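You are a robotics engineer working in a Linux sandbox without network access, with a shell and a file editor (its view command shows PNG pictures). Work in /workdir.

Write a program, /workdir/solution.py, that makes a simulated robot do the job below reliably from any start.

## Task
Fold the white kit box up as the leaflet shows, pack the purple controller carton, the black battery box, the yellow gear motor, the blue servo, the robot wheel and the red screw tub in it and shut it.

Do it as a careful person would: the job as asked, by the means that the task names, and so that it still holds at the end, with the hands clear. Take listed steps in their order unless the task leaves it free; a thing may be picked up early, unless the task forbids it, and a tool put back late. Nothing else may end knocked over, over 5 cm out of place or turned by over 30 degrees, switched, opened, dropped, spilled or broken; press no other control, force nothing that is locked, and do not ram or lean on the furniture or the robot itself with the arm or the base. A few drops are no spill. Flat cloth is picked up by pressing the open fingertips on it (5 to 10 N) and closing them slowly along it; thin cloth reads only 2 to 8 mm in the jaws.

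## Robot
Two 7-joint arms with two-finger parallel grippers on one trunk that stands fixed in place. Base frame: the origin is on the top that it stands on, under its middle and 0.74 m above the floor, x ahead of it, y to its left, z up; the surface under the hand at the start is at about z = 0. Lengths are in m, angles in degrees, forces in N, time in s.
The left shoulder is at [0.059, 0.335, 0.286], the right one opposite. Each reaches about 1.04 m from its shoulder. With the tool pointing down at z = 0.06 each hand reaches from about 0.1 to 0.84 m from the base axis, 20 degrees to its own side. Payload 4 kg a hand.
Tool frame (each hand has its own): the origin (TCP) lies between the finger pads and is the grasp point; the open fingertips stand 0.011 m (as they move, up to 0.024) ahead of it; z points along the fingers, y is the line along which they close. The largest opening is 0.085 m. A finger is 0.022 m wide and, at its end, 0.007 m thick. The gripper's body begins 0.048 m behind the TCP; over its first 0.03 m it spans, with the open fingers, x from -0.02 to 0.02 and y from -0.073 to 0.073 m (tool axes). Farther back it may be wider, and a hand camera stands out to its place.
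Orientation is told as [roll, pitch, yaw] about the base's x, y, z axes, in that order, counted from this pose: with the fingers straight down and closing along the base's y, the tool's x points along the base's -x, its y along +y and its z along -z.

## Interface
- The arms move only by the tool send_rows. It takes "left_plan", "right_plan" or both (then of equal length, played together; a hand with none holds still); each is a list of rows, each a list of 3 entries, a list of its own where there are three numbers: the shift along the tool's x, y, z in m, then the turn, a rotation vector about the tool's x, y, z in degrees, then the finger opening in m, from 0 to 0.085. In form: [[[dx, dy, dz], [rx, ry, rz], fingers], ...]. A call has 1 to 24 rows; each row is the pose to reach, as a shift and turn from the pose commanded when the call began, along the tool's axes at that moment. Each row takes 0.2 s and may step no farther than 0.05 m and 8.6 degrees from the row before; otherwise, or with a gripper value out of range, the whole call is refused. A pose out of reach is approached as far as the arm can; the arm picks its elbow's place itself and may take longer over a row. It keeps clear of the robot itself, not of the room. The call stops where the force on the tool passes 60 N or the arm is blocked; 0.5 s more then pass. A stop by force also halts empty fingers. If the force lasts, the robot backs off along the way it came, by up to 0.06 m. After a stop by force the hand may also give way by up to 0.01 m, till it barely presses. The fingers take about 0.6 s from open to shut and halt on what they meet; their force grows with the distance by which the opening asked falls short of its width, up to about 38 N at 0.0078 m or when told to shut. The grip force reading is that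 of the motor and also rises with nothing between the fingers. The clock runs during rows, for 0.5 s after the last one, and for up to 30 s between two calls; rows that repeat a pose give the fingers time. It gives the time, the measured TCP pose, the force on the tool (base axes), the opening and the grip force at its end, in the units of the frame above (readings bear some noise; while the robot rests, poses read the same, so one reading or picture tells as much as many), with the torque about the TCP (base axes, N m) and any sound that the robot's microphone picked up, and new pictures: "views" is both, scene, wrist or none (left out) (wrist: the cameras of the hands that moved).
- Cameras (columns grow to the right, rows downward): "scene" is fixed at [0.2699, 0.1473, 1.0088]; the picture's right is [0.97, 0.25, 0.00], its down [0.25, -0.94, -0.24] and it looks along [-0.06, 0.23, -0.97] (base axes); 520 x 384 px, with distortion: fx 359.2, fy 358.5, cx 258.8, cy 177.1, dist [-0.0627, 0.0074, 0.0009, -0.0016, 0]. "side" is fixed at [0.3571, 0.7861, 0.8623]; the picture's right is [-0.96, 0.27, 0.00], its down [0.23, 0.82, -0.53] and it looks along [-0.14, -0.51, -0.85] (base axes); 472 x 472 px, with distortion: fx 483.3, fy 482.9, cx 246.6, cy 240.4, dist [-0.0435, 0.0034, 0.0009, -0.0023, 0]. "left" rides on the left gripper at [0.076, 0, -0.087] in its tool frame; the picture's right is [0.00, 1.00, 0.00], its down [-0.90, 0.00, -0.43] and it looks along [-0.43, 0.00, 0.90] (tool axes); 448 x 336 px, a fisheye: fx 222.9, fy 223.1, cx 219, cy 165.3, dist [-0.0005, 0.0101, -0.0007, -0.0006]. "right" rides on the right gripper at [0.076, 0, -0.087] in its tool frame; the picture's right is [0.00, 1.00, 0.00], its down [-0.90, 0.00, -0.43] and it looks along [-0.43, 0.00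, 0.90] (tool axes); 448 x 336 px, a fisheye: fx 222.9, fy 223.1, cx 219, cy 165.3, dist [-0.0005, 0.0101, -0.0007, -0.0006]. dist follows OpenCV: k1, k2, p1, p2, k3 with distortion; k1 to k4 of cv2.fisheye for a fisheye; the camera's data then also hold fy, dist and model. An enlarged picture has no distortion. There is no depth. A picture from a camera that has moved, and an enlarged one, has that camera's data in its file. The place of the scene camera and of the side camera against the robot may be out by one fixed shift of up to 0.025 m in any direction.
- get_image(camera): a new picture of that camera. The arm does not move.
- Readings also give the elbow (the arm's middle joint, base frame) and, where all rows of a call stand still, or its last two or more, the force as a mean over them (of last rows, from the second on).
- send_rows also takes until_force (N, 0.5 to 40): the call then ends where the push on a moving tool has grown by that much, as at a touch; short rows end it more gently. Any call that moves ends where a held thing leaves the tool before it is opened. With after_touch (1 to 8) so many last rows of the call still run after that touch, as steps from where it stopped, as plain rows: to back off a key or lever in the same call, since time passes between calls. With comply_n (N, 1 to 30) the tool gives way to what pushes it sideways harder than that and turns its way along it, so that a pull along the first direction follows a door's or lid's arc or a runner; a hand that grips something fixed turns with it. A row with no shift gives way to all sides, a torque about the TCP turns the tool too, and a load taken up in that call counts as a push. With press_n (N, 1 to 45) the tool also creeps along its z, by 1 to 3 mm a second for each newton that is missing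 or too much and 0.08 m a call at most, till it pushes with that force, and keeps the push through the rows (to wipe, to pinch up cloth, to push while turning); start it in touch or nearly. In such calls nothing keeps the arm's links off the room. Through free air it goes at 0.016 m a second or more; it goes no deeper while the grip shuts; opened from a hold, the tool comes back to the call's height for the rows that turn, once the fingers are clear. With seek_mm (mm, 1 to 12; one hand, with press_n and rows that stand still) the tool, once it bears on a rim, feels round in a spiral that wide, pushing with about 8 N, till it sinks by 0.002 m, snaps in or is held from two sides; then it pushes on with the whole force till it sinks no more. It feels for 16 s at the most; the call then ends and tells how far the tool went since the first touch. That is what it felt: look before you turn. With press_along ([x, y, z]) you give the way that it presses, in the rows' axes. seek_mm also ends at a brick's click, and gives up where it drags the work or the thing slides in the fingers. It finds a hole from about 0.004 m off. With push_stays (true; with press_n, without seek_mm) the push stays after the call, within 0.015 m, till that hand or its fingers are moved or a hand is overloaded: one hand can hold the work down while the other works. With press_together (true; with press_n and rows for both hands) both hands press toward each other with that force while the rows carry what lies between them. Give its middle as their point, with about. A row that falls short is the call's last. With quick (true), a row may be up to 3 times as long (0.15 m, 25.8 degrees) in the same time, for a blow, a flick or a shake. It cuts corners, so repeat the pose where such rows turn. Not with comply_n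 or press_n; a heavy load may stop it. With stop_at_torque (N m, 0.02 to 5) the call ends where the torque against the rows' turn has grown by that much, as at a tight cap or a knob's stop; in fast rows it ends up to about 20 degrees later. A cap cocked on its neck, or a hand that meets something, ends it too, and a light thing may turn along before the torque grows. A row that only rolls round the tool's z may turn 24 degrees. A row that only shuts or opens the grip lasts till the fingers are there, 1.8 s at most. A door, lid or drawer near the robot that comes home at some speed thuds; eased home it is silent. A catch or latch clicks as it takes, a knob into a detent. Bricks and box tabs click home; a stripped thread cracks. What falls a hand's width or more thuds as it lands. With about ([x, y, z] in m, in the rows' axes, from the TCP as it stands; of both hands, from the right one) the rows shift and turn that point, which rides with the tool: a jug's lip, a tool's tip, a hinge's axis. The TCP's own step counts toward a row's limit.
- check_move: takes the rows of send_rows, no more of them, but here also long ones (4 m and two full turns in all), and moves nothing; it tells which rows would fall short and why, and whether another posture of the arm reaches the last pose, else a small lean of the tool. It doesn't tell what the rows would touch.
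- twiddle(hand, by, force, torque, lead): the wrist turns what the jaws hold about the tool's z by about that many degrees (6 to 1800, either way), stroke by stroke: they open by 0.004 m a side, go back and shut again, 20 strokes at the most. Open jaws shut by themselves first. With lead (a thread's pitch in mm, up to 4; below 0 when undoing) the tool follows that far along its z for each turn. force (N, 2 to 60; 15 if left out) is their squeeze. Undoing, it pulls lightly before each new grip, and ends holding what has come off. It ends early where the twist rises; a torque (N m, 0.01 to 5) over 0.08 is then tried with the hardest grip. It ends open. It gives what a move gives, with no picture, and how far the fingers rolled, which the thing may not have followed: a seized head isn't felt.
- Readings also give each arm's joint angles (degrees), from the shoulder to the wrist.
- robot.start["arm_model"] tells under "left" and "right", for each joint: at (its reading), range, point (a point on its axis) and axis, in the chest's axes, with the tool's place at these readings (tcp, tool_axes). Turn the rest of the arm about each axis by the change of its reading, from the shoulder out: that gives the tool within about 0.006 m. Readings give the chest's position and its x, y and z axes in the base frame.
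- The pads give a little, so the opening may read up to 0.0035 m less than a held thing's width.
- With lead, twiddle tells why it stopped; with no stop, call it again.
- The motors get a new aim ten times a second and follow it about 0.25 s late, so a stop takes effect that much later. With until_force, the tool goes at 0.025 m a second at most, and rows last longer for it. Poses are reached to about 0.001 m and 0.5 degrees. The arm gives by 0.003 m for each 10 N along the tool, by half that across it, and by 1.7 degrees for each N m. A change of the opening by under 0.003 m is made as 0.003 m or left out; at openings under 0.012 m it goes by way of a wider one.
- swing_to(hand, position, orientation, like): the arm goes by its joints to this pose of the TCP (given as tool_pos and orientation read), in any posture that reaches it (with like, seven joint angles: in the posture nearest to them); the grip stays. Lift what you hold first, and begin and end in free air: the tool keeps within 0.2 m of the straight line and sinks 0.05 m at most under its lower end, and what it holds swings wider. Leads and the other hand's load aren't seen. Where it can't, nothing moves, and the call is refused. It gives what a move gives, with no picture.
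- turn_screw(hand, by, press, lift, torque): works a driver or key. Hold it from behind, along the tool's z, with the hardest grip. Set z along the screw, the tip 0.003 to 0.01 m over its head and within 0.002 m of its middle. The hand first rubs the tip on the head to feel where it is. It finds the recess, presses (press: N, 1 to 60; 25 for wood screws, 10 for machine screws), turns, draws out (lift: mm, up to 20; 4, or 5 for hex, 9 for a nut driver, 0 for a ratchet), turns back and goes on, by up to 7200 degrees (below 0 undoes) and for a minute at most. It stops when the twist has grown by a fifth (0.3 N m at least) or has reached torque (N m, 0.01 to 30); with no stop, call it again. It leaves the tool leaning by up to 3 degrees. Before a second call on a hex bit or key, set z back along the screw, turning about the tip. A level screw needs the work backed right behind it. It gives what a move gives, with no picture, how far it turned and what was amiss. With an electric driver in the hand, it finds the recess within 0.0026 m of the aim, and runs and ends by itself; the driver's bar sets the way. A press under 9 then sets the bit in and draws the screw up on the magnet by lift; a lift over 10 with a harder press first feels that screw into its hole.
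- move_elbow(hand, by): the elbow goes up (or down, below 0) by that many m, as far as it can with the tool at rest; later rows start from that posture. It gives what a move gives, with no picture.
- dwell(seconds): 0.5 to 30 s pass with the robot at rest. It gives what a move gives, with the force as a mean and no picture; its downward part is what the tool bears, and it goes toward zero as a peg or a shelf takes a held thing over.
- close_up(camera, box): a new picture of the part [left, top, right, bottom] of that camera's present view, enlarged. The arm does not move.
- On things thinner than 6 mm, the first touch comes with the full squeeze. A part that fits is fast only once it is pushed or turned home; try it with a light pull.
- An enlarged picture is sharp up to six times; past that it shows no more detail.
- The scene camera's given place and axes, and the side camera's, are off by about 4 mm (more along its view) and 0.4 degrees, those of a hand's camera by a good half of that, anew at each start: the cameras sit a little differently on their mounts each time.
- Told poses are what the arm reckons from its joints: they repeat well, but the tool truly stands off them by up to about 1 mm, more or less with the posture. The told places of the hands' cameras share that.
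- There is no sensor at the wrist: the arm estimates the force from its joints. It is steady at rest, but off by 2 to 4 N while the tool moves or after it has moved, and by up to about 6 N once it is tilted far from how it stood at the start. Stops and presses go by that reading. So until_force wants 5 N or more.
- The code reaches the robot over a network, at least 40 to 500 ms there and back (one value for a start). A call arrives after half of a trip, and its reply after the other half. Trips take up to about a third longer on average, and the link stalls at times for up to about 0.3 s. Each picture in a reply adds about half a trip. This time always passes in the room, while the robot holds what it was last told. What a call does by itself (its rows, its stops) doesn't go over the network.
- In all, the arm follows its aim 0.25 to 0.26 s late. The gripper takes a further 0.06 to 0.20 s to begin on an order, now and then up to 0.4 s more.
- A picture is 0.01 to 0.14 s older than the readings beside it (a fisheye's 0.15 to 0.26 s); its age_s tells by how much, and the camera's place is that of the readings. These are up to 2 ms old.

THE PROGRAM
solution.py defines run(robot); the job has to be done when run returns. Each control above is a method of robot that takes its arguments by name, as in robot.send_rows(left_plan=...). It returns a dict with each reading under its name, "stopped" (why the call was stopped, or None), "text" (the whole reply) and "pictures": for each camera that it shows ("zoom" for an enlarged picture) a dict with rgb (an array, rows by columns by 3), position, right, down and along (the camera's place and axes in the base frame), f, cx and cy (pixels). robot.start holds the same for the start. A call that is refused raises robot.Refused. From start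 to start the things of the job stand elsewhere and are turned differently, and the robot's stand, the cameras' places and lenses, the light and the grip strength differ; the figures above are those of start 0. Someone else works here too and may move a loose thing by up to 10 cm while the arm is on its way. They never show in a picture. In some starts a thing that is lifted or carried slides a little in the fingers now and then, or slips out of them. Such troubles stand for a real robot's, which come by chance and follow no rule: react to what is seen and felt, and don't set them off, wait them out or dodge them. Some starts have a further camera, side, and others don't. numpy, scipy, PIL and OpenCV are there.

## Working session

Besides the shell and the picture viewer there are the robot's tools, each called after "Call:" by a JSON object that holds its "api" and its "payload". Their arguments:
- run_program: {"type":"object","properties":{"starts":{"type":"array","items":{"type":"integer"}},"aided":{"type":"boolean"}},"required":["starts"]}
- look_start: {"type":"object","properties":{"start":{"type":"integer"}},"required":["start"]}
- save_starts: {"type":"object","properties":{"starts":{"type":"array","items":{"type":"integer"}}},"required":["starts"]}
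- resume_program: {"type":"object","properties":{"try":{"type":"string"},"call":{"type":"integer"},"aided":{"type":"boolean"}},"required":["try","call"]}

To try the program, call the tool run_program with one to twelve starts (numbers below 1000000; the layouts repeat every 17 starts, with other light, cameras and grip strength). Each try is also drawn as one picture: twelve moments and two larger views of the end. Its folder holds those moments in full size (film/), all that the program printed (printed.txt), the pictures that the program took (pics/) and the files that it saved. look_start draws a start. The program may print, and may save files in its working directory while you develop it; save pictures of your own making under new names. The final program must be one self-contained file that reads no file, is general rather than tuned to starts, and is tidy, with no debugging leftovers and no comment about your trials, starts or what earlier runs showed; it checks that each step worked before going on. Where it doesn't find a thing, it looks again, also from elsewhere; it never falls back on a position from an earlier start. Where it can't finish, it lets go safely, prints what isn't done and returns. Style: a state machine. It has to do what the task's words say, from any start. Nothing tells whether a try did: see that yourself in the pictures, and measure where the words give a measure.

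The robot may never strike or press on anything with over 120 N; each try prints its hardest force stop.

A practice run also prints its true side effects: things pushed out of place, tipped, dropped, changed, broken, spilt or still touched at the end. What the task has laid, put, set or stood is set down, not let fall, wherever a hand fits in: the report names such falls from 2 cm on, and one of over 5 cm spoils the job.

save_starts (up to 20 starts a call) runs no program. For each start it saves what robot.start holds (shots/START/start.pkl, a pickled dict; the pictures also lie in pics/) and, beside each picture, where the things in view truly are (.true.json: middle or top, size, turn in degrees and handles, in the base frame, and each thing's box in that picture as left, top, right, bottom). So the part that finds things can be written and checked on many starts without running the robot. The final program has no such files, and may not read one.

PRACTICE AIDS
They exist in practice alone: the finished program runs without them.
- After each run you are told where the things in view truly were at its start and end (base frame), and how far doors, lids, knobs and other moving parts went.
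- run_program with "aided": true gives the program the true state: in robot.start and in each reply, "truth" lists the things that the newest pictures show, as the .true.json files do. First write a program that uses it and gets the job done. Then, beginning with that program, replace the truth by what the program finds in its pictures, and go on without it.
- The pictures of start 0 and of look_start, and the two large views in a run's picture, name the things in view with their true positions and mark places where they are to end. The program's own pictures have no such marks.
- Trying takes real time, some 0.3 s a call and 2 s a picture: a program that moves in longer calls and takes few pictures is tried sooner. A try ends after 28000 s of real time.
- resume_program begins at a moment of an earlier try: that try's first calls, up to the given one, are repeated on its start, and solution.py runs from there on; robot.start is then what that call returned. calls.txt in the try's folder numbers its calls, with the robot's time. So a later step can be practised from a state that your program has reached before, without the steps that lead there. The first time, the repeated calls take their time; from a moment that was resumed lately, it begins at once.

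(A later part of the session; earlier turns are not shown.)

```bash
cd /workdir && cat src/10_geometry.py src/20_planner.py
```

```text
import collections
import copy
import itertools
import re

import cv2
import numpy as np
from scipy import ndimage, optimize, sparse, spatial
from scipy.spatial.transform import Rotation

# ---------------------------------------------------------------- geometry

X, Y, Z = np.eye(3)
TOOL_DOWN = np.diag([-1.0, 1.0, -1.0])
HANDS = ("left", "right")
OTHER = {"left": "right", "right": "left"}


class Trouble(Exception):
    """A step did not work out."""


def vec(*values):
    return np.array(values, float)


def unit(v):
    return v / np.maximum(np.linalg.norm(v, axis=-1, keepdims=True), 1e-12)


def dot(a, b):
    return np.sum(a * b, -1)


def turn(axis, degrees):
    return Rotation.from_rotvec(unit(np.asarray(axis, float)) * np.radians(degrees)).as_matrix()


def wrap(degrees, period=360.0):
    return (degrees + period / 2) % period - period / 2


def polar(radius, degrees):
    return radius * np.cos(np.radians(degrees)), radius * np.sin(np.radians(degrees))


class Frame:
    """A rigid placement: origin and axes (columns) in the parent's frame."""

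    def __init__(self, origin=(0, 0, 0), axes=np.eye(3)):
        self.origin, self.axes = np.array(origin, float), np.array(axes, float)

    @classmethod
    def on_table(cls, x, y, yaw):
        return cls((x, y, 0), turn(Z, yaw))

    @property
    def yaw(self):
        return np.degrees(np.arctan2(self.axes[1, 0], self.axes[0, 0]))

    def __call__(self, points):
        return np.asarray(points, float) @ self.axes.T + self.origin

    def local(self, points):
        return (np.asarray(points, float) - self.origin) @ self.axes

    def __matmul__(self, other):
        return Frame(self(other.origin), self.axes @ other.axes)

    def moved(self, dx, dy, dyaw=0.0):
        return self @ Frame.on_table(dx, dy, dyaw)


class Block:
    """An obstacle: a box between two corners of a frame."""

    def __init__(self, frame, low, high):
        low, high = np.minimum(low, high), np.maximum(low, high)
        self.frame, self.half = Frame(frame((low + high) / 2), frame.axes), (high - low) / 2

    def distance(self, points):
        d = np.abs(self.frame.local(points)) - self.half
        out = np.maximum(d, 0)
        return np.sqrt(np.einsum("...i,...i", out, out)) + np.minimum(d.max(-1), 0)


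class Post:
    """An obstacle: an upright cylinder."""

    def __init__(self, x, y, radius, foot, top):
        self.x, self.y, self.radius, self.foot, self.top = x, y, radius, foot, top

    def distance(self, points):
        a = np.hypot(points[..., 0] - self.x, points[..., 1] - self.y) - self.radius
        b = np.maximum(points[..., 2] - self.top, self.foot - points[..., 2])
        return np.hypot(np.maximum(a, 0), np.maximum(b, 0)) + np.minimum(np.maximum(a, b), 0)


def clearance(obstacles, points, radii=0.0):
    """The least distance of spheres (last but one axis) from the obstacles."""
    least = np.full(points.shape[:-2], 1.0)
    for obstacle in obstacles:
        least = np.minimum(least, (obstacle.distance(points) - radii).min(-1, initial=1.0))
    return least


# ---------------------------------------------------------------- the blank
# Box frame: origin under the middle of the floor, x to the box's right, y towards the lid.

CARD = 0.0016
HALF_X, HALF_Y, HEIGHT = 0.101, 0.0745, 0.054


class Panel:
    """A piece of the blank: its parent, a point of its crease, the way it lies from there, its outline (mm)."""

    def __init__(self, parent, crease, outward, outline):
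        self.parent = parent
        self.outline = np.c_[np.array(outline, float) / 1000, np.full(len(outline), CARD / 2)]
        self.outward = vec(*outward, 0)
        self.crease = vec(crease[0] / 1000, crease[1] / 1000, CARD / 2)
        self.length = ((self.outline - self.crease) @ self.outward).max()
        self.hinge = Frame(self.crease * (1, 1, 0), np.c_[self.outward, np.cross(Z, self.outward), Z])

    def bend(self, degrees):
        axes = turn(np.cross(self.outward, Z), degrees)
        return Frame(self.crease - axes @ self.crease, axes)


def mirrored(half):
    return half + [(-x, y) for x, y in reversed(half)]


def blank_panels():
    panels = {
        "floor": Panel(None, (0, 0), (1, 0), mirrored([(101, -74.8), (101, 74.3)])),
        "front wall": Panel("floor", (0, -74.8), (0, -1), mirrored([(102, -74.8), (102, -127.8)])),
        "wall top": Panel("front wall", (0, -127.8), (0, -1), mirrored([(99, -127.8), (99, -132.6)])),
        "inner wall": Panel("wall top", (0, -132.6), (0, -1), mirrored(
            [(99, -132.6), (96, -184.7), (74, -184.7), (72, -186.7), (41, -186.7), (39, -184.7)])),
        "back wall": Panel("floor", (0, 74.3), (0, 1), mirrored([(101.7, 74.3), (101.7, 127.7)])),
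        "lid": Panel("back wall", (0, 127.7), (0, 1), mirrored([(97.3, 127.7), (97.3, 269.7)])),
        "tuck flap": Panel("lid", (0, 269.7), (0, 1), mirrored([(93.3, 269.7), (81.6, 315)])),
    }
    side = [(101, -72.5), (154.2, -72.5), (154.2, 72.5), (101, 72.5)]
    ear = [(103.4, 72.2), (152.6, 72.2), (152.6, 112.8), (142.8, 132.4), (103.4, 132.4)]
    wing = [(97.3, 134.3), (107.3, 136.8), (116.8, 143.2), (125, 153), (134.2, 167.3), (143.2, 184.8),
            (143.2, 248), (97.3, 266.3)]
    for name, s in (("left", -1), ("right", 1)):
        panels[name + " side"] = Panel("floor", (s * 101, 0), (s, 0), [(s * x, y) for x, y in side])
        for end, e in (("front", -1), ("back", 1)):
            panels[f"{name} {end} ear"] = Panel(name + " side", (s * 128, e * 72.2), (0, e),
                                                [(s * x, e * y) for x, y in ear])
        panels[name + " wing"] = Panel("lid", (s * 97.3, 216.5), (s, 0), [(s * x, y) for x, y in wing])
    return panels


PANELS = blank_panels()
FLOOR_CORNERS = PANELS["floor"].outline


def panel_frames(box, folds):
    """Where each panel is, for the box's frame and its creases' angles."""
    frames = {None: box}
    for name, panel in PANELS.items():
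        frames[name] = frames[panel.parent] @ panel.bend(folds.get(name, 0.0))
    return frames


def standing_blocks(box, folds, but=(), lowest=0.01):
    """The panels that are off the table, as obstacles."""
    frames = panel_frames(box, folds)
    return [Block(frames[name], panel.outline.min(0) - CARD / 2, panel.outline.max(0) + CARD / 2)
            for name, panel in PANELS.items()
            if name not in but and frames[name](panel.outline)[:, 2].max() > lowest]


def dense_outline(outline, step):
    ends = np.roll(outline, -1, 0)
    counts = np.ceil(np.linalg.norm(ends - outline, axis=1) / step).astype(int)
    return np.concatenate([np.linspace(a, b, n, endpoint=False) for a, b, n in zip(outline, ends, counts)])


RIMS = {name: dense_outline(panel.outline, 0.02) for name, panel in PANELS.items()}


def carried_by(name, creases):
    return name is not None and (name in creases or carried_by(PANELS[name].parent, creases))


def rim_points(box, folds, moved_by=("floor",)):
    frames = panel_frames(box, folds)
    return np.concatenate([frames[name](rim) for name, rim in RIMS.items() if carried_by(name, moved_by)])


# ---------------------------------------------------------------- arms and their planning

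UPPER_ARM, FOREARM, WRIST_TO_TCP = 0.4208, 0.3143, 0.3095
ARM_FOOT = {"left": (0.06, 0.33), "right": (0.06, -0.33)}
SHOULDER_Z = 0.286
JOINT_LIMITS = np.radians([175, 126, 175, 145, 175, 117, 175])
JOINT_GIVE, TOOL_GIVE = vec(1.1, 1.2, 0.75, 0.9, 0, 0, 0) / 1000, 0.00027
FINGER_HALF_WIDTH, FINGER_THICKNESS, WIDEST = 0.011, 0.007, 0.085
FAST, EASY, SLOW, CREEP = 0.04, 0.012, 0.005, 0.003
MAST = Frame((0, 0, 0.115), turn(Y, -15.6))
POLE = [Post(0, 0, 0.047, 0, 0.085), Block(MAST, vec(-0.019, -0.019, 0), vec(0.019, 0.022, 1.0)),
        Block(Frame(), vec(-0.115, -0.035, 0.07), vec(0.055, 0.03, 0.115))]
ARM_BASE = {hand: [Post(x, y, 0.049, 0, 0.2), Post(x, y, 0.068, 0.2, 0.335)] for hand, (x, y) in ARM_FOOT.items()}
STAND = POLE + ARM_BASE["left"] + ARM_BASE["right"]

# The hand and wrist as spheres in the tool's frame: x, y, z, radius.
HAND_BODY = np.array([
    (0, 0, -0.088, 0.036), (0, 0, -0.12, 0.041), (0, 0, -0.155, 0.042), (0, 0, -0.195, 0.042),
    (0, 0, -0.235, 0.043), (0, 0, -0.272, 0.046), (0, 0, -WRIST_TO_TCP, 0.056), (0.082, 0, -0.095, 0.024),
    (0.062, -0.028, -0.15, 0.023), (0.062, 0.028, -0.15, 0.023), (-0.046, 0, -0.108, 0.024)])
TIPS = 4
UPPER_STEPS, FORE_STEPS = np.linspace(0.25, 1, 6), np.linspace(0.18, 0.84, 5)
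LIMB_RADII = np.r_[np.full(5, 0.052), 0.066, np.full(5, 0.048)]
HAND_RADII = np.r_[np.repeat([0.009, 0.011, 0.014, 0.019, 0.017], 2), HAND_BODY[:, 3]]
ARM_RADII = np.r_[HAND_RADII, LIMB_RADII]


def tip_ahead(width):
    """How far the fingertips stand ahead of the TCP at this opening."""
    sine = (width / 2 - 0.0057) / 0.0575
    return 0.011 + 0.0575 * (np.sqrt(1 - sine * sine) - 0.7654)


def hand_spheres(position, axes, width):
    """Centres of the hand's spheres; the first TIPS of them are the fingertips."""
    width = np.asarray(width, float)
    half, tip, opening = width / 2, tip_ahead(width), width / WIDEST
    finger = [(half + 0.002, tip - 0.009), (half + 0.004, tip - 0.024), (half + 0.013, tip - 0.042),
              (half * 0.6 + 0.024, tip - 0.062), (0.049 + 0.007 * opening, -0.064 - 0.02 * opening)]
    local = np.stack([np.stack([0 * y, s * y, z], -1) for y, z in finger for s in (-1, 1)], -2)
    body = np.broadcast_to(HAND_BODY[:, :3], width.shape + (len(HAND_BODY), 3))
    return np.concatenate([local, body], -2) @ np.swapaxes(axes, -1, -2) + position[..., None, :]


def limb_spheres(shoulder, elbow, wrist):
    upper = shoulder + UPPER_STEPS[:, None] * (elbow - shoulder)[..., None, :]
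    fore = elbow[..., None, :] + FORE_STEPS[:, None] * (wrist - elbow)[..., None, :]
    return np.concatenate([upper, fore], -2)


def gap_between(spheres, others, other_radii):
    """The least distance of each arm posture (spheres) from a cloud of other spheres."""
    a, b = spheres.reshape(-1, 3).astype(np.float32), others.reshape(-1, 3).astype(np.float32)
    squares = (a * a).sum(1)[:, None] + (b * b).sum(1) - 2 * a @ b.T
    reach = np.resize(other_radii, len(b)).astype(np.float32)
    nearest = (np.sqrt(np.maximum(squares, 0)) - reach).min(1)
    return (nearest.reshape(spheres.shape[:-1]) - ARM_RADII).min(-1)


def signed_angle(a, b, axis):
    return np.arctan2(dot(np.cross(a, b), axis), dot(a, b))


class Arm:
    """Kinematics of one arm."""

    def __init__(self, hand, start):
        model, chest = start["arm_model"][hand], np.array(start["chest position"])
        self.hand, self.shoulder = hand, vec(*ARM_FOOT[hand], SHOULDER_Z)
        self.zero, self.points = np.radians(model["at"]), np.array(model["point"]) + chest
        self.pivots, self.tcp = unit(np.array(model["axis"])), np.array(model["tcp"]) + chest
        self.tool = Rotation.from_matrix(np.array(model["tool_axes"]).T).as_matrix()
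        twist = -np.sign(self.pivots[0, 2])
        self.signs = vec(twist, 1, twist, 1, twist, 1, twist)

    def forward(self, joints):
        """TCP, tool axes and each joint's point and axis for rows of joint angles."""
        count = len(joints)
        axes, shift, points, pivots = np.tile(np.eye(3), (count, 1, 1)), np.zeros((count, 3)), [], []
        for point, pivot, angles in zip(self.points, self.pivots, (joints - self.zero).T):
            points.append(axes @ point + shift)
            pivots.append(axes @ pivot)
            axes = axes @ Rotation.from_rotvec(angles[:, None] * pivot).as_matrix()
            shift = points[-1] - axes @ point
        return axes @ self.tcp + shift, axes @ self.tool, np.stack(points, 1), np.stack(pivots, 1)

    def give(self, joints):
        """How far the tool yields for each newton (3 by 3) in this posture."""
        tcp, _, points, pivots = (a[0] for a in self.forward(joints[None]))
        levers = np.cross(pivots, tcp - points).T
        return (levers * JOINT_GIVE) @ levers.T + TOOL_GIVE * np.eye(3)

    def spheres(self, joints, width):
        position, axes, points, _ = self.forward(joints)
        return np.concatenate([hand_spheres(position, axes, np.full(len(joints), width)),
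                               limb_spheres(self.shoulder, points[:, 3], points[:, 5])], -2)

    def inverse(self, position, axes, swivel):
        """Near joint angles, the limbs' spheres and the room left in the joints (as a length)."""
        wrist = position - axes[..., 2] * WRIST_TO_TCP
        span = np.linalg.norm(wrist - self.shoulder, axis=-1, keepdims=True)
        line, reach = unit(wrist - self.shoulder), np.clip(span, 0.15, UPPER_ARM + FOREARM - 1e-3)
        side = unit(np.cross(Z, line))
        out = np.cos(swivel)[..., None] * np.cross(line, side) + np.sin(swivel)[..., None] * side
        along = (UPPER_ARM ** 2 - FOREARM ** 2 + reach ** 2) / (2 * reach)
        elbow = self.shoulder + along * line + np.sqrt(np.maximum(UPPER_ARM ** 2 - along ** 2, 0)) * out
        upper, fore, tool = unit(elbow - self.shoulder), unit(wrist - elbow), axes[..., 2]
        pivot4 = unit(np.cross(upper, fore))
        pivot2, pivot6 = unit(np.cross(Z, upper)), unit(np.cross(fore, tool))
        pivot2 = pivot2 * np.where(dot(pivot2, pivot4) < -0.3, -1, 1)[..., None]
        pivot6 = pivot6 * np.where(dot(pivot6, pivot4) < -0.3, -1, 1)[..., None]
        joints = self.signs * np.stack([
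            np.arctan2(pivot2[..., 0], pivot2[..., 1]), signed_angle(Z, upper, pivot2),
            signed_angle(pivot2, pivot4, upper), signed_angle(upper, fore, pivot4),
            signed_angle(pivot4, pivot6, fore), signed_angle(fore, tool, pivot6),
            signed_angle(pivot6, -axes[..., 1], tool)], -1)
        room = ((JOINT_LIMITS - np.abs(joints)) * (0.1, 0.1, 0.1, 0.2, 0.1, 0.15, 0.09)).min(-1)
        room = np.minimum(room, UPPER_ARM + FOREARM - 0.008 - span[..., 0])
        room = np.minimum(room, 0.1 * np.abs(joints[..., 5]))
        return joints, limb_spheres(self.shoulder, elbow, wrist), room

    def refine(self, joints, position, axes):
        """The joint angles next to these that reach the pose exactly."""
        for _ in range(8):
            tcp, tool, points, pivots = (a[0] for a in self.forward(joints[None]))
            error = np.r_[position - tcp, 0.3 * Rotation.from_matrix(axes @ tool.T).as_rotvec()]
            jacobian = np.r_[np.cross(pivots, tcp - points).T, 0.3 * pivots.T]
            joints = joints + jacobian.T @ np.linalg.solve(jacobian @ jacobian.T + 2e-4 * np.eye(6), error)
        return joints


class Stroke:
    """A way for the fingertips: rows of x, y, z, opening, pace (m a row) and, where it bears down, the force;
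    the tool's axes for all rows or for each."""

    def __init__(self, rows, axes, price=0.0, **note):
        self.rows = np.array([(*row, 0.0)[:6] for row in rows], float)
        self.axes, self.price, self.note = np.broadcast_to(axes, (len(rows), 3, 3)), price, note

    def placed(self, frame):
        return Stroke(np.c_[frame(self.rows[:, :3]), self.rows[:, 3:]], frame.axes @ self.axes, self.price, **self.note)

    @property
    def positions(self):
        return self.rows[:, :3] - tip_ahead(self.rows[:, 3:4]) * self.axes[:, :, 2]

    def poses(self, first=0, last=None):
        return [Pose(p, axes, *row[3:]) for p, axes, row in zip(self.positions, self.axes, self.rows)][first:last]

    def key_rows(self, apart=0.03):
        """The rows that stand for the whole way."""
        marks, keys = self.rows[:, :4], {0, len(self.rows) - 1}
        while True:
            distance = np.linalg.norm(marks[:, None] - marks[sorted(keys)], axis=-1).min(1)
            if distance.max() < apart:
                return sorted(keys)
            keys.add(int(distance.argmax()))


Pose = collections.namedtuple("Pose", "position axes width pace load", defaults=[FAST, 0.0])


class Options:
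    """Strokes of one kind in the frame of the work, stacked for trying them all at once."""

    def __init__(self, strokes):
        keys = strokes[0].key_rows()
        self.strokes = strokes
        self.positions = np.array([stroke.positions[keys] for stroke in strokes])
        self.axes = np.array([stroke.axes[keys] for stroke in strokes])
        self.prices = np.array([stroke.price for stroke in strokes])
        self.spheres = hand_spheres(self.positions, self.axes, [stroke.rows[keys, 3] for stroke in strokes])
        self.room = (self.spheres[..., TIPS + 2:, 2] - HAND_RADII[TIPS + 2:]).min((1, 2)) + 0.012

    def avoiding(self, obstacles, first_sphere=0, allowance=0.016):
        """Take obstacles into account that keep their place in the frame of the work."""
        gap = clearance(obstacles, self.spheres[..., first_sphere:, :], HAND_RADII[first_sphere:])
        self.room = np.minimum(self.room, gap.min(1) + allowance)
        return self

    def thinned(self, count):
        """A few of the options that differ most from each other."""
        good = np.flatnonzero(self.room > LEAST_ROOM)
        marks = self.spheres[good, -1][:, [0, 16, 17]].reshape(len(good), 9)
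        chosen, distance = [], 1.0 - self.prices[good]
        while len(chosen) < min(count, len(good)):
            chosen.append(np.argmax(distance - 4 * self.prices[good]))
            distance = np.minimum(distance, np.linalg.norm(marks - marks[chosen[-1]], axis=1))
        few, index = copy.copy(self), good[chosen]
        few.strokes = [self.strokes[i] for i in index]
        for name in ("positions", "axes", "prices", "spheres", "room"):
            setattr(few, name, getattr(self, name)[index])
        return few

    def carried(self, frames):
        """The options in the base frame, with their last pose taken along through frames and lifted off there."""
        moving = copy.copy(self)
        parts = [(frames[0], slice(None))] + [(frame, slice(-1, None)) for frame in frames[1:]] + [(frames[-1], slice(1))]
        moving.positions = np.concatenate([frame(self.positions[:, part]) for frame, part in parts], 1)
        moving.axes = np.concatenate([frame.axes @ self.axes[:, part] for frame, part in parts], 1)
        moving.spheres = np.concatenate([frame(self.spheres[:, part]) for frame, part in parts], 1)
        return moving


class Choice:
    """A stroke (in the frame of the work) as one arm can follow it."""

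    def __init__(self, hand, stroke, joints, spheres, room, price):
        self.hand, self.stroke, self.joints, self.spheres = hand, stroke, joints, spheres
        self.room, self.price = room, price


ENOUGH_ROOM, LEAST_ROOM = 0.03, 0.008
SWIVELS = np.radians([0, -18, 18, -38, 38])


def merit(room, price):
    return np.minimum(room, ENOUGH_ROOM) - price


class Planner:
    """Chooses hands, leans and elbows that keep clear of the room and of each other."""

    def __init__(self, start):
        self.arms = {hand: Arm(hand, start) for hand in HANDS}
        self.things = {}
        self.random = np.random.default_rng(0)

    def without(self, *names):
        """The same planner, blind to things that are to be touched."""
        other = copy.copy(self)
        other.things = {name: thing for name, thing in self.things.items() if name not in names}
        return other

    @property
    def room(self):
        return list(self.things.values())

    def survey(self, hand, options, frame, joints_now=None):
        """All that one arm can do of the options: index, joints, spheres, room and price, the best first."""
        index = np.flatnonzero(options.room > LEAST_ROOM)
        hands = frame(options.spheres[index])
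        room = np.minimum(options.room[index], clearance(self.room + STAND, hands, HAND_RADII).min(1, initial=1))
        keep = room > LEAST_ROOM
        count = len(SWIVELS)
        index, hands, room = (np.repeat(a[keep], count, 0) for a in (index, hands, room))
        swivel = np.tile(SWIVELS, len(index) // count)
        joints, limbs, slack = self.arms[hand].inverse(
            frame(options.positions[index]), frame.axes @ options.axes[index], swivel[:, None])
        jumps = np.abs(np.diff(joints, axis=1)).max((1, 2), initial=0)
        room = np.minimum(room, np.minimum(slack.min(1, initial=1), 0.1 * (1.0 - jumps)))
        keep = room > LEAST_ROOM
        index, hands, room, swivel, joints, limbs = (a[keep] for a in (index, hands, room, swivel, joints, limbs))
        room = np.minimum(room, clearance(self.room + POLE + ARM_BASE[OTHER[hand]], limbs, LIMB_RADII).min(1, initial=1))
        price = options.prices[index] + 0.004 * np.abs(swivel)
        if joints_now is not None:
            price = price + 0.002 * np.abs(joints[:, 0] - joints_now[hand]).max(-1, initial=0)
        order = np.argsort(-merit(room, price))
        order = order[room[order] > LEAST_ROOM]
        return index[order], joints[order], np.concatenate([hands, limbs], -2)[order], room[order], price[order]

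    @staticmethod
    def pick(hand, options, survey, i):
        index, joints, spheres, room, price = survey
        return Choice(hand, options.strokes[index[i]], joints[i], spheres[i], room[i], price[i])

    def alone(self, options, frame, joints_now=None, hands=HANDS):
        """The best way for a single hand, or None."""
        surveys = {hand: self.survey(hand, options, frame, joints_now) for hand in hands}
        found = [self.pick(hand, options, s, 0) for hand, s in surveys.items() if len(s[0])]
        return max(found, key=lambda c: merit(c.room, c.price), default=None)

    def together(self, work, hold, frame, joints_now=None, tries=10):
        """The best working and holding hand for a step: (merit, worker, holder), or None."""
        best = None
        for hand in HANDS:
            workers = self.survey(hand, work, frame, joints_now)
            if not len(workers[0]):
                continue
            holders = self.survey(OTHER[hand], hold, frame, joints_now)
            if not len(holders[0]):
                continue
            holders = tuple(a[self.spread(holders[2][:, -1], 25 * tries, 0.02)] for a in holders)
            for i in self.spread(workers[2][:, -1], tries, 0.07):
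                if best and merit(workers[3][i], workers[4][i]) < best[0]:
                    break
                room = np.minimum(np.minimum(holders[3], workers[3][i]),
                                  gap_between(holders[2][:, -1], workers[2][i], ARM_RADII) - 0.008)
                price = holders[4] + workers[4][i]
                merits = np.where(room > LEAST_ROOM, merit(room, price), -1)
                j = np.argmax(merits)
                if merits[j] > (best[0] if best else -1):
                    best = (merits[j], self.pick(hand, work, workers, i), self.pick(OTHER[hand], hold, holders, j))
        return best

    @staticmethod
    def spread(spheres, most, apart):
        """The first postures of a list that differ clearly in fingertip, wrist, camera or elbow."""
        marks = spheres[:, [0, 16, 17, len(HAND_RADII) + 5]] * np.array([1, 1, 0.6, 0.5])[:, None]
        free, chosen = np.ones(len(marks), bool), []
        while free.any() and len(chosen) < most:
            chosen.append(np.argmax(free))
            free &= np.linalg.norm(marks - marks[chosen[-1]], axis=-1).max(-1) > apart
        return np.array(chosen)

    def gaps(self, hand, joints, width, obstacles, other):
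        spheres = self.arms[hand].spheres(joints, width)
        gap = np.minimum(clearance(self.room + POLE + ARM_BASE[OTHER[hand]] + obstacles, spheres, ARM_RADII),
                         gap_between(spheres, other, ARM_RADII) - 0.008)
        gap = np.minimum(gap, clearance(ARM_BASE[hand], spheres[:, :len(HAND_RADII)], HAND_RADII))
        return np.minimum(gap, (spheres[..., 2] - ARM_RADII).min(-1) - 0.02), spheres[:, 0]

    def rests(self, hand, joints_now, obstacles, keep_off=None):
        """Raised postures that are out of the way, the handiest first."""
        now = joints_now[hand]
        joints = np.radians([(j1, j2, 0, j4, 0, min(180 - j2 - j4, 100), 0) for j1 in range(-160, 161, 16)
                             for j2, j4 in ((-15, 100), (5, 85), (20, 70))]) + now * np.eye(7)[6]
        other = self.arms[OTHER[hand]].spheres(joints_now[OTHER[hand]][None], WIDEST)
        other = other if keep_off is None else np.r_[other, keep_off]
        gap = self.gaps(hand, joints, WIDEST, obstacles, other)[0]
        order = np.argsort(np.abs(joints - now).max(1) - 6 * np.minimum(gap, 0.14))
        return [joints[i] for i in order if gap[i] > 0.04][::2]

    def route(self, hand, start, goal, width, obstacles, other, effort):
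        """Postures to swing through from start to goal, or None."""
        arm = self.arms[hand]

        def clear(a, b):
            steps = np.linspace(0, 1, int(np.abs(b - a).max() / 0.05) + 3)[:, None]
            gap, tips = self.gaps(hand, a + steps * (b - a), width, obstacles, other)
            stray = np.linalg.norm(tips - tips[0] - steps * (tips[-1] - tips[0]), axis=1).max()
            sink = min(tips[0, 2], tips[-1, 2]) - tips[:, 2].min()
            return gap.min() > min(0.022, gap[0] - 0.003, gap[-1] - 0.003) and stray < 0.17 and sink < 0.035

        if clear(start, goal):
            return [goal]
        if self.gaps(hand, goal[None], width, [], other)[0] < 0:
            return None
        for count in (60, 200, 400)[:effort]:
            blend = self.random.uniform(-0.1, 1.1, (count, 1)) + self.random.normal(0, 0.25, (count, 7))
            nodes = start + blend * (goal - start) + self.random.normal(0, 0.3 + count / 1500, (count, 7))
            nodes[:, [1, 3]] -= 0.15
            nodes = nodes[(np.abs(nodes) < JOINT_LIMITS - 0.12).all(1) & (nodes[:, 3] > 0.3)]
            nodes = nodes[(self.gaps(hand, nodes, width, obstacles, other)[0] > 0.04)
                          & (arm.forward(nodes)[0][:, 2] < 0.62)]
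            nodes = np.r_[[start, goal], nodes]
            lengths = np.abs(nodes[:, None] - nodes).max(-1) + 0.3
            known = set()
            for _ in range(6 * count):
                chain = shortest_chain(lengths)
                if chain is None:
                    break
                for a, b in zip(chain, chain[1:]):
                    if (a, b) not in known and not clear(nodes[a], nodes[b]):
                        lengths[a, b] = lengths[b, a] = np.inf
                        break
                    known.add((a, b))
                else:
                    return list(nodes[chain[1:]])
        return None


def shortest_chain(lengths):
    """The shortest way from node 0 to node 1, or None."""
    reach, before = lengths[0].copy(), np.zeros(len(lengths), int)
    for _ in range(4):
        through = reach[:, None] + lengths
        better = through.min(0) < reach
        before, reach = np.where(better, through.argmin(0), before), np.minimum(reach, through.min(0))
    if np.isinf(reach[1]):
        return None
    chain = [1]
    while chain[-1]:
        chain.append(before[chain[-1]])
    return chain[::-1]
```

```bash
cd /workdir && cat src/30_strokes.py src/33_steps.py
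```

```text
# ---------------------------------------------------------------- strokes, in the box's frame

HOVER = 0.10
EDGE_BITE = 0.005
HOLDING_FORCE = 24
FURTHEST = {"side": 182, "wing": 182, "flap": 132}


def tool_axes(along, x_axis):
    """Tool axes with the fingers pointing along one way and the camera's side as near as may be to another."""
    along = unit(np.asarray(along, float))
    x_axis = unit(x_axis - along * (x_axis @ along))
    return np.c_[x_axis, np.cross(along, x_axis), along]


def corner_drop(axes):
    """How far the lowest corner of the shut fingertips lies under their middle."""
    return FINGER_HALF_WIDTH * abs(axes[2, 0]) + FINGER_THICKNESS * abs(axes[2, 1])


def lean_price(degrees, free=45.0):
    return 0.012 * (degrees / free) ** 2


def leaning_tools(leans, bearings=8, rolls=4):
    """Tool axes that lean from the upright by these angles, to all sides and with several rolls."""
    for lean in leans:
        for bearing in np.arange(bearings if lean else 1) * 360 / bearings:
            count = rolls if lean else 2 * rolls
            for roll in np.arange(count) * 360 / count:
                yield lean, turn(Z, bearing) @ turn(X, lean) @ turn(Z, roll) @ TOOL_DOWN


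def holds(spots, obstacles):
    """Ways to press the card down at one of these spots (x, y, price)."""
    strokes = []
    for lean, axes in leaning_tools((0, 15, 30, 45)):
        for x, y, price in spots:
            touch = vec(x, y, CARD + corner_drop(axes))
            above = touch + unit(Z - axes[:, 2]) * HOVER
            rows = [(*above, 0, FAST), (*(touch + 0.008 * Z), 0, FAST), (*touch, 0, SLOW), (*touch, 0, 0.008, HOLDING_FORCE)]
            strokes.append(Stroke(rows, axes, price + lean_price(lean, 80)))
    return Options(strokes).avoiding(obstacles)


def swept_blocks(folds, changes):
    """The standing panels before, during and after a fold."""
    blocks = standing_blocks(Frame(), folds)
    for change in changes:
        moving = [name for name in PANELS if carried_by(name, change)]
        blocks += standing_blocks(Frame(), {**folds, **change}, but=set(PANELS) - set(moving), lowest=0)
    return blocks


def edge_strokes(hinge, way, spots, leans=(0, -12, 12, -24, 24, -35, 35)):
    """The shut fingers' narrow side leads along a way (outward, up, pace) across a crease."""
    strokes = []
    for (along, price), lean, facing in itertools.product(spots, leans, (1, -1)):
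        axes = turn(X, lean) @ tool_axes(-Z, facing * X)
        rows = [(out + FINGER_HALF_WIDTH, along, up + corner_drop(axes), 0, pace) for out, up, pace in way]
        strokes.append(Stroke(rows, axes, price + lean_price(lean)).placed(hinge))
    return Options(strokes)


def peel_way(length, pivot):
    """Bear on a flat panel's edge, take it up along its arc and let it spring back."""
    clear, radius = pivot + length + 0.009, length - EDGE_BITE
    arc = [(pivot + out, up, 0.007) for out, up in (polar(radius, angle) for angle in (8, 16, 30, 45, 60))]
    return [(clear, HOVER, FAST), (clear, 0.01, FAST), (clear, -0.002, SLOW), (pivot + radius, -0.0015, SLOW),
            *arc, (clear, arc[-1][1] - 0.006, EASY), (clear, 0.01, FAST)]


def flatten_strokes(name, folds):
    """Take a flat panel up and lay it over, so that it springs back to nearly upright."""
    panel, furthest = PANELS[name], FURTHEST[name.split()[-1]]
    way, radius = peel_way(panel.length, 0), panel.length - 0.014
    way.append((panel.length - 0.002, 0.003, EASY))
    for angle in np.linspace(30, furthest, 9):
        out, up = polar(radius, angle)
        way.append((out, up + 2 * CARD * max(angle - 90, 0) / 90, 0.007))
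    way += way[-1:] * 4 + [(way[-1][0], 0.06, EASY), (way[-1][0], HOVER, FAST)]
    reach = {"wing": 0.02, "side": 0.03, "flap": 0.055}[name.split()[-1]]
    spots = [(along, 0.05 * abs(along)) for along in np.linspace(-reach, reach, 5)]
    moving = [other for other in PANELS if carried_by(other, [name])]
    flat = {**folds, **{other: 172 if other == name else -85 for other in moving}}
    return edge_strokes(panel.hinge, way, spots).avoiding(standing_blocks(Frame(), flat, but=[name]))


def curl_strokes(folds):
    """Take the inner wall up and push it on till the front wall stands and the inner wall lies over the box."""
    wall, inner = PANELS["front wall"], PANELS["inner wall"]
    way = peel_way(inner.length + 0.002, wall.length + 0.0028)
    way += [(0.105, 0.004, EASY), (0.085, 0.014, SLOW), (0.07, 0.024, SLOW), (0.05, 0.044, SLOW), (0.025, 0.062, SLOW),
            (-0.007, 0.068, SLOW), (-0.028, 0.06, SLOW), (-0.02, 0.125, EASY)]
    spots = [(along, 0.05 * abs(along)) for along in (0, -0.022, 0.022)]
    moving = [other for other in PANELS if carried_by(other, ["front wall"])]
    return edge_strokes(wall.hinge, way, spots).avoiding(standing_blocks(Frame(), folds, but=moving))


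def ear_strokes(side, end, folds):
    """The outer finger takes an ear round its crease, the inner one takes over and shuts it against the side.

    The push is low and rising, or the ear's tip would dig into the card under it."""
    out, ahead = (-X if side == "left" else X), (-Y if end == "front" else Y)
    corner = out * (HALF_X - CARD / 2) + ahead * 0.0722
    way = [(-0.012, 0.024, HOVER, 0.067, FAST), (-0.012, 0.024, 0.016, 0.067, 0.025), (-0.05, 0.028, 0.017, 0.06, EASY),
           (-0.072, 0.031, 0.022, 0.06, SLOW), (-0.08, 0.022, 0.026, 0.05, SLOW), (-0.078, -0.004, 0.03, 0.04, SLOW),
           (-0.05, -0.004, 0.03, 0.012, 0.008), (-0.042, 0.005, 0.031, 0.012, SLOW), (-0.038, 0.005, 0.031, 0.066, EASY),
           (-0.036, -0.033, 0.028, 0.064, 0.007), (-0.024, -0.033, 0.026, 0.03, 0.007), (-0.012, -0.033, 0.026, 0.016, CREEP),
           (-0.004, -0.033, 0.026, 0.004, CREEP), (-0.004, -0.033, 0.026, 0.004, CREEP),
           (-0.045, -0.033, 0.026, 0.044, 0.008), (-0.045, -0.033, HOVER, 0.044, 0.02)]
    strokes = []
    for lean, tilt, facing in itertools.product((0, -15, 15, -30, 30, -42, 42), (0, -10, 10), (1, -1)):
        axes = tool_axes(-Z - ahead * np.tan(np.radians(lean)) - out * np.tan(np.radians(tilt)), facing * ahead)
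        back = FINGER_HALF_WIDTH + max(0.0, -0.02 * np.tan(np.radians(lean)))
        rows = [(*(corner + out * (pad + width / 2) + ahead * (lead + back) + Z * up), width, pace)
                for pad, lead, up, width, pace in way]
        strokes.append(Stroke(rows, axes, lean_price(lean, 60) + lean_price(tilt, 18), squeeze=len(rows) - 3))
    moving = [name for name in PANELS if name in (f"{side} side", f"{side} {end} ear")]
    return Options(strokes).avoiding(standing_blocks(Frame(), folds, but=moving))


def lock_strokes(folds):
    """One finger rolls the inner wall over, the jaws shut it against the front wall and draw its tabs down."""
    way = [(0.075, 0.13, 0.014, FAST), (0.075, 0.075, 0.014, FAST), (0.03, 0.08, 0.03, SLOW), (0.0, 0.08, 0.06, SLOW),
           (-0.025, 0.075, 0.075, SLOW), (-0.038, 0.056, 0.075, SLOW), (-0.038, 0.04, 0.075, SLOW),
           (-0.034, 0.02, 0.05, SLOW), (-0.022, 0.008, 0.026, SLOW), (-0.013, 0.008, 0.014, CREEP),
           *[(-0.0045, 0.009, 0.004, CREEP)] * 3, *[(-0.0045, 0.003, 0.004, SLOW, 18)] * 2, (-0.0045, 0.002, 0.004, SLOW),
           *[(-0.0125, 0.004, 0.02, SLOW)] * 2, (-0.0125, HOVER, 0.02, 0.02)]
    strokes = []
    for along, lean, facing in itertools.product((0, -0.025, 0.025), (0, -12, 12, -24, 24, -35, 35), (1, -1)):
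        axes = turn(X, lean) @ tool_axes(-Z, facing * Y)
        rows = [(pad + width / 2, along, up + corner_drop(axes), width, *rest) for pad, up, width, *rest in way]
        strokes.append(Stroke(rows, axes, lean_price(lean, 55) + 0.1 * abs(along)).placed(PANELS["front wall"].hinge))
    moving = [other for other in PANELS if carried_by(other, ["front wall"])]
    return Options(strokes).avoiding(standing_blocks(Frame(), folds, but=moving))


def wall_grips(folds):
    """Ways to take hold of a standing wall."""
    walls = [(name, along) for name in SIDES if folds.get(name, 0) > 60 for along in (0, -0.04, 0.04)]
    walls += [("front wall", along) for along in (0, -0.06, 0.06) if folds.get("inner wall", 0) > 80]
    strokes = []
    for (name, along), lean, facing in itertools.product(walls, (0, -18, 18, -36, 36), (1, -1)):
        out = -0.0024 if name == "front wall" else 0.0
        rows = [(out, along, HOVER, 0.036, FAST), (out, along, 0.026, 0.036, EASY), (out, along, 0.026, 0, SLOW)]
        strokes.append(Stroke(rows, turn(X, lean) @ tool_axes(-Z, facing * Y), lean_price(lean, 70) + 0.05 * abs(along),
                              wall=name).placed(PANELS[name].hinge))
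    held = {name for name, _ in walls} | {"inner wall", "wall top"}
    return Options(strokes).avoiding(standing_blocks(Frame(), folds, but=held)) if strokes else None


def on_lid(back_wall, lid, along, above=0.0):
    """The place (y, z) of a point on the lid's outer face, so far from its crease."""
    frame = panel_frames(Frame(), {"back wall": back_wall, "lid": lid})["lid"]
    return frame(PANELS["lid"].crease + vec(0, along, -CARD / 2 - above))[1:]


def raise_strokes():
    """Pinch the tuck flap and take the lid up by it; the tool turns less than the lid, the flap's crease does the rest."""
    flap, strokes = PANELS["tuck flap"], []
    way = [(0, 0, 88, 0.09, 0.06, FAST), (0, 0, 88, 0.014, 0.06, EASY), (0, 0, 88, 0.014, 0.01, SLOW), (0, 0, 88, 0.014, 0, SLOW)]
    way += [(88 * share, 0, 88 - 46 * share, 0.014, 0, 0.012) for share in np.linspace(0, 1, 7)]
    way += [(88, 0, 42, 0.014, 0, 0.012), (66, 0, 52, 0.014, 0, 0.012), (44, 0, 60, 0.014, 0, 0.012), (44, 0, 60, 0.014, 0.06, SLOW), (44, 0, 60, 0.075, 0.06, EASY)]
    frames = [panel_frames(Frame(), {"back wall": back_wall, "lid": lid, "tuck flap": tuck})["tuck flap"]
              for back_wall, lid, tuck, *_ in way]
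    for along, lean, facing in itertools.product((0, -0.035, 0.035), (0, -15, 15, -30, 30), (1, -1)):
        grip = turn(Z, lean) @ tool_axes(-Y, facing * X)
        sunk = FINGER_HALF_WIDTH * abs(grip[1, 0])
        rows = [(*frame(flap.crease + vec(along, out + sunk, 0)), width, pace)
                for frame, (*_, out, width, pace) in zip(frames, way)]
        strokes.append(Stroke(rows, [frame.axes @ grip for frame in frames], lean_price(lean) + 0.05 * abs(along)))
    return Options(strokes)


def shut_strokes():
    """The shut fingers lay the lid over; they part on it, the front one bends the tuck flap in, the rear one presses.

    The way is that of the rear fingertip: its place, the opening, the tool's slant and the pace."""
    end, behind = PANELS["lid"].length, FINGER_THICKNESS * vec(*polar(1, -30))
    way = [((0.33, 0.14), 0, 30, FAST), ((0.275, 0.04), 0, 30, 0.02)]
    way += [(on_lid(back_wall, lid, end) - polar(0.02, 60) + behind + (0.004, 0), 0, 30, 0.008)
            for back_wall, lid in ((22, 0), (36, 0), (52, 3))]
    way += [(on_lid(back_wall, lid, along) + behind, 0, 30, 0.008) for back_wall, lid, along in (
        (70, 7, 0.124), (86, 10, 0.124), (90, 25, 0.118), (90, 42, 0.11), (90, 63, 0.102))]
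    way += [(on_lid(90, 64, 0.097), WIDEST, 34, 0.008), (on_lid(90, 66, 0.096), WIDEST, 0, 0.008),
            (on_lid(90, 67, 0.096), 0.046, -13, SLOW), (on_lid(90, 67, 0.096), 0.046, -13, SLOW),
            (on_lid(90, 78, 0.096), 0.048, -14, CREEP), (on_lid(90, 79, 0.098), 0.07, 8, SLOW),
            (on_lid(90, 90, 0.104), 0.07, 8, CREEP), (on_lid(90, 90, 0.104), 0.07, 8, SLOW, 8), ((-0.03, 0.14), 0.07, 8, EASY)]
    strokes = []
    for along, lean, facing in itertools.product((0, -0.035, 0.035), (0, -12, 12, -24, 24, -35, 35), (1, -1)):
        upright = turn(Y, lean) @ tool_axes(-Z, facing * X)
        aside, drop = along - FINGER_HALF_WIDTH * np.sign(lean) * np.cos(np.radians(lean)), corner_drop(upright)
        rows = [(aside, *(place + vec(*polar(width / 2, 180 - slant)) + polar(drop, 90 - slant)), width, *rest)
                for place, width, slant, *rest in way]
        axes = [turn(X, -slant) @ upright for _, _, slant, *_ in way]
        strokes.append(Stroke(rows, axes, lean_price(lean) + 0.1 * abs(along)))
    return Options(strokes)


CAMERA_ON_TOOL, CLEAREST_SIGHT = vec(0.076, 0, -0.087), turn(Y, 8)


def viewpoints(target, distance, width, earlier, blockers):
    """Poses from which the hand's camera sees a place, past spheres that might hide it and unlike earlier ones."""
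    strokes = []
    for lean, sight in leaning_tools((0, 20, 40), 8, 6):
        axes, camera = sight @ CLEAREST_SIGHT, target - distance * sight[:, 2]
        line = np.linspace(camera, target, 8)
        gap = (np.linalg.norm(line[:, None] - blockers[:, :3], axis=-1) - blockers[:, 3]).min()
        price = 0.004 * lean / 40 + 0.15 * max(0.09 - gap, 0)
        price += sum(0.02 * np.exp(-np.sum((axes - other) ** 2) / 2.5) for other in earlier)
        strokes.append(Stroke([(*(camera + axes @ (Z * tip_ahead(width) - CAMERA_ON_TOOL)), width, FAST)], axes, price))
    return Options(strokes)


# ---------------------------------------------------------------- the things to pack

Kind = collections.namedtuple("Kind", "length width height round slot")
KINDS = {
    "purple controller carton": Kind(0.054, 0.034, 0.018, False, (0.046, -0.027)),
    "black battery box": Kind(0.052, 0.028, 0.017, False, (0.0015, 0.034)),
    "yellow gear motor": Kind(0.052, 0.022, 0.020, False, (0.004, -0.027)),
    "blue servo": Kind(0.042, 0.034, 0.016, False, (0.047, 0.034)),
    "robot wheel": Kind(0.042, 0.042, 0.018, True, (-0.042, -0.027)),
    "red screw tub": Kind(0.037, 0.037, 0.019, True, (-0.045, 0.034)),
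}
GRIP_LEANS = (0, -15, 15, -30, 30)


ITEM_BITE, TRAY_FLOOR = 0.007, 0.004


def item_strokes(kind, leans, turns, rows):
    """Ways down to a thing that lies along x: rows of height, opening less its width, and pace."""
    strokes = []
    for lean, yaw in itertools.product(leans, turns):
        axes = turn(Z, yaw) @ turn(Y, lean) @ TOOL_DOWN
        tip = axes[:, 2] * (1, 1, 0) * 0.007 + Z * (0.003 + corner_drop(axes))
        strokes.append(Stroke([(*(tip + Z * up), kind.width + slack, pace) for up, slack, pace in rows], axes,
                              lean_price(lean), lean=lean))
    return strokes


def pick_strokes(kind, leans):
    rows = [(HOVER, 0.024, FAST), (0.03, 0.024, FAST), (0, 0.024, EASY), *[(0, -ITEM_BITE, SLOW)] * 3, (HOVER, -ITEM_BITE, 0.02)]
    turns = range(0, 360, 30 if kind.round else 180)
    return Options([stroke.placed(Frame(Z * TRAY_FLOOR)) for stroke in item_strokes(kind, leans, turns, rows)])


def slot_of(kind):
    return Frame((*kind.slot, CARD), turn(Z, 90))


def place_strokes(kind, leans, slot):
    rows = [(HOVER, -ITEM_BITE, FAST), (0.012, -ITEM_BITE, 0.02), (0, -ITEM_BITE, CREEP), *[(0, 0.008, SLOW)] * 2,
            (HOVER, 0.008, 0.02)]
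    return Options([stroke.placed(slot) for stroke in item_strokes(kind, leans, (0, 180), rows)])


# ---------------------------------------------------------------- the steps of the job

def spots_on(name, xs, ys, price=0.0):
    middle = PANELS[name].outline.mean(0)
    return [(x, y, price + 0.02 * np.hypot(x - middle[0], y - middle[1])) for x in xs for y in ys]


FLOOR_SPOTS = spots_on("floor", (-0.075, -0.03, 0.03, 0.075), (-0.05, 0, 0.05))
BACK_SPOTS = spots_on("back wall", (-0.06, 0, 0.06), (0.105,), 0.004)
LID_SPOTS = spots_on("lid", (-0.075, -0.03, 0.03, 0.075), (0.15, 0.2, 0.25))

SIDES = ("left side", "right side")
EARS = ("left front ear", "right front ear", "left back ear", "right back ear")
LID_FLAPS = ("left wing", "right wing", "tuck flap")
STAGES = (SIDES, EARS, ("front wall",), ("inner wall",), LID_FLAPS, tuple(KINDS), ("back wall",), ("lid",))


def outcomes(step):
    """The creases as a step may leave them; the last is how it should."""
    if step in SIDES:
        ears = [step[:-4] + end for end in ("front ear", "back ear")]
        return [{step: angle, **dict.fromkeys(ears, -38 * (angle > 50))} for angle in (0, 25, 45, 60, 73, 100, 86)]
    if step in ("front wall", "inner wall"):
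        angles = {"front wall": ((0, 0, 0), (2, 12, 15), (15, 25, 10), (60, 35, 15), (45, 28, 10)),
                  "inner wall": ((45, 28, 10), (48, 45, 45), (65, 55, 60), (90, 85, 95))}[step]
        return [dict(zip(("front wall", "wall top", "inner wall"), three)) for three in angles]
    if step == "lid":
        angles = ((22, 0, 60), (42, 15, 60), (45, 42, 60), (68, 50, 60), (85, 68, 62), (88, 80, 75), (89, 91, 88))
        return [dict(zip(("back wall", "lid", "tuck flap"), three)) for three in angles]
    angles = {"ear": (-40, -20, 0, 25, 50, 115, 88), "wing": (0, 25, 50, 70, 105, 90), "flap": (0, 25, 40, 85, 65),
              "wall": (0, 35, 48, 22)}.get(step.split()[-1])
    return [{step: angle} for angle in angles] if angles else [{}]


def made(step, folds):
    """Whether the creases show that a step has worked."""
    if step == "inner wall":
        return folds["front wall"] > 78 and folds["wall top"] + folds["inner wall"] > 150
    if step == "lid":
        return folds["back wall"] > 80 and folds["back wall"] + folds["lid"] > 174
    return folds[step] > {"front wall": 30, "back wall": 12, "tuck flap": 48}.get(step, 62 if step in EARS else 79)


class Step:
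    """What a step asks for: the options of the working and the holding hand, and the room that the card sweeps."""

    def __init__(self, name, folds):
        self.name, words, spots, slide = name, name.split(), FLOOR_SPOTS, 0.0
        if name in KINDS:
            self.work, spots, changes = place_strokes(KINDS[name], GRIP_LEANS, slot_of(KINDS[name])), None, [{"floor": 0}]
        elif name in EARS:
            self.work, spots = ear_strokes(*words[:2], folds), FLOOR_SPOTS + BACK_SPOTS
            changes = [{name: angle} for angle in (-45, 0, 45, 90, 135, 175)]
        elif name == "front wall":
            self.work = curl_strokes(folds)
            changes = [{"front wall": angle, "wall top": 50, "inner wall": 20} for angle in (0, 45, 90)]
        elif name == "inner wall":
            self.work = lock_strokes(folds)
            changes = [{"front wall": 90, "wall top": angle, "inner wall": angle} for angle in (20, 45, 65, 90)]
        elif name in ("back wall", "lid"):
            self.work, spots, slide = raise_strokes() if name == "back wall" else shut_strokes(), None, 0.016
            changes = [{"floor": 0, "back wall": angle, "lid": 5} for angle in (12, 30, 50, 70, 90)]
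        else:
            self.work, spots = flatten_strokes(name, folds), FLOOR_SPOTS if name in SIDES else LID_SPOTS
            changes = [{name: angle} for angle in (20, 55, 90, 135, 172)]
            if name in SIDES:
                changes += [outcomes(name)[-1], {name: 165, words[0] + " front ear": -80, words[0] + " back ear": -80}]
        self.hold = spots and holds(spots, swept_blocks(folds, changes))
        self.sweep = np.concatenate([rim_points(Frame(), {**folds, **change}, moved_by=change) for change in changes])
        self.sweep = np.r_[self.sweep, self.sweep - slide * Y] if slide else self.sweep
        self.backing = PANELS[name if name in SIDES + LID_FLAPS + ("front wall",) else "floor"].outline
        self.rough = self.work.thinned(16), self.hold and self.hold.thinned(110)
```

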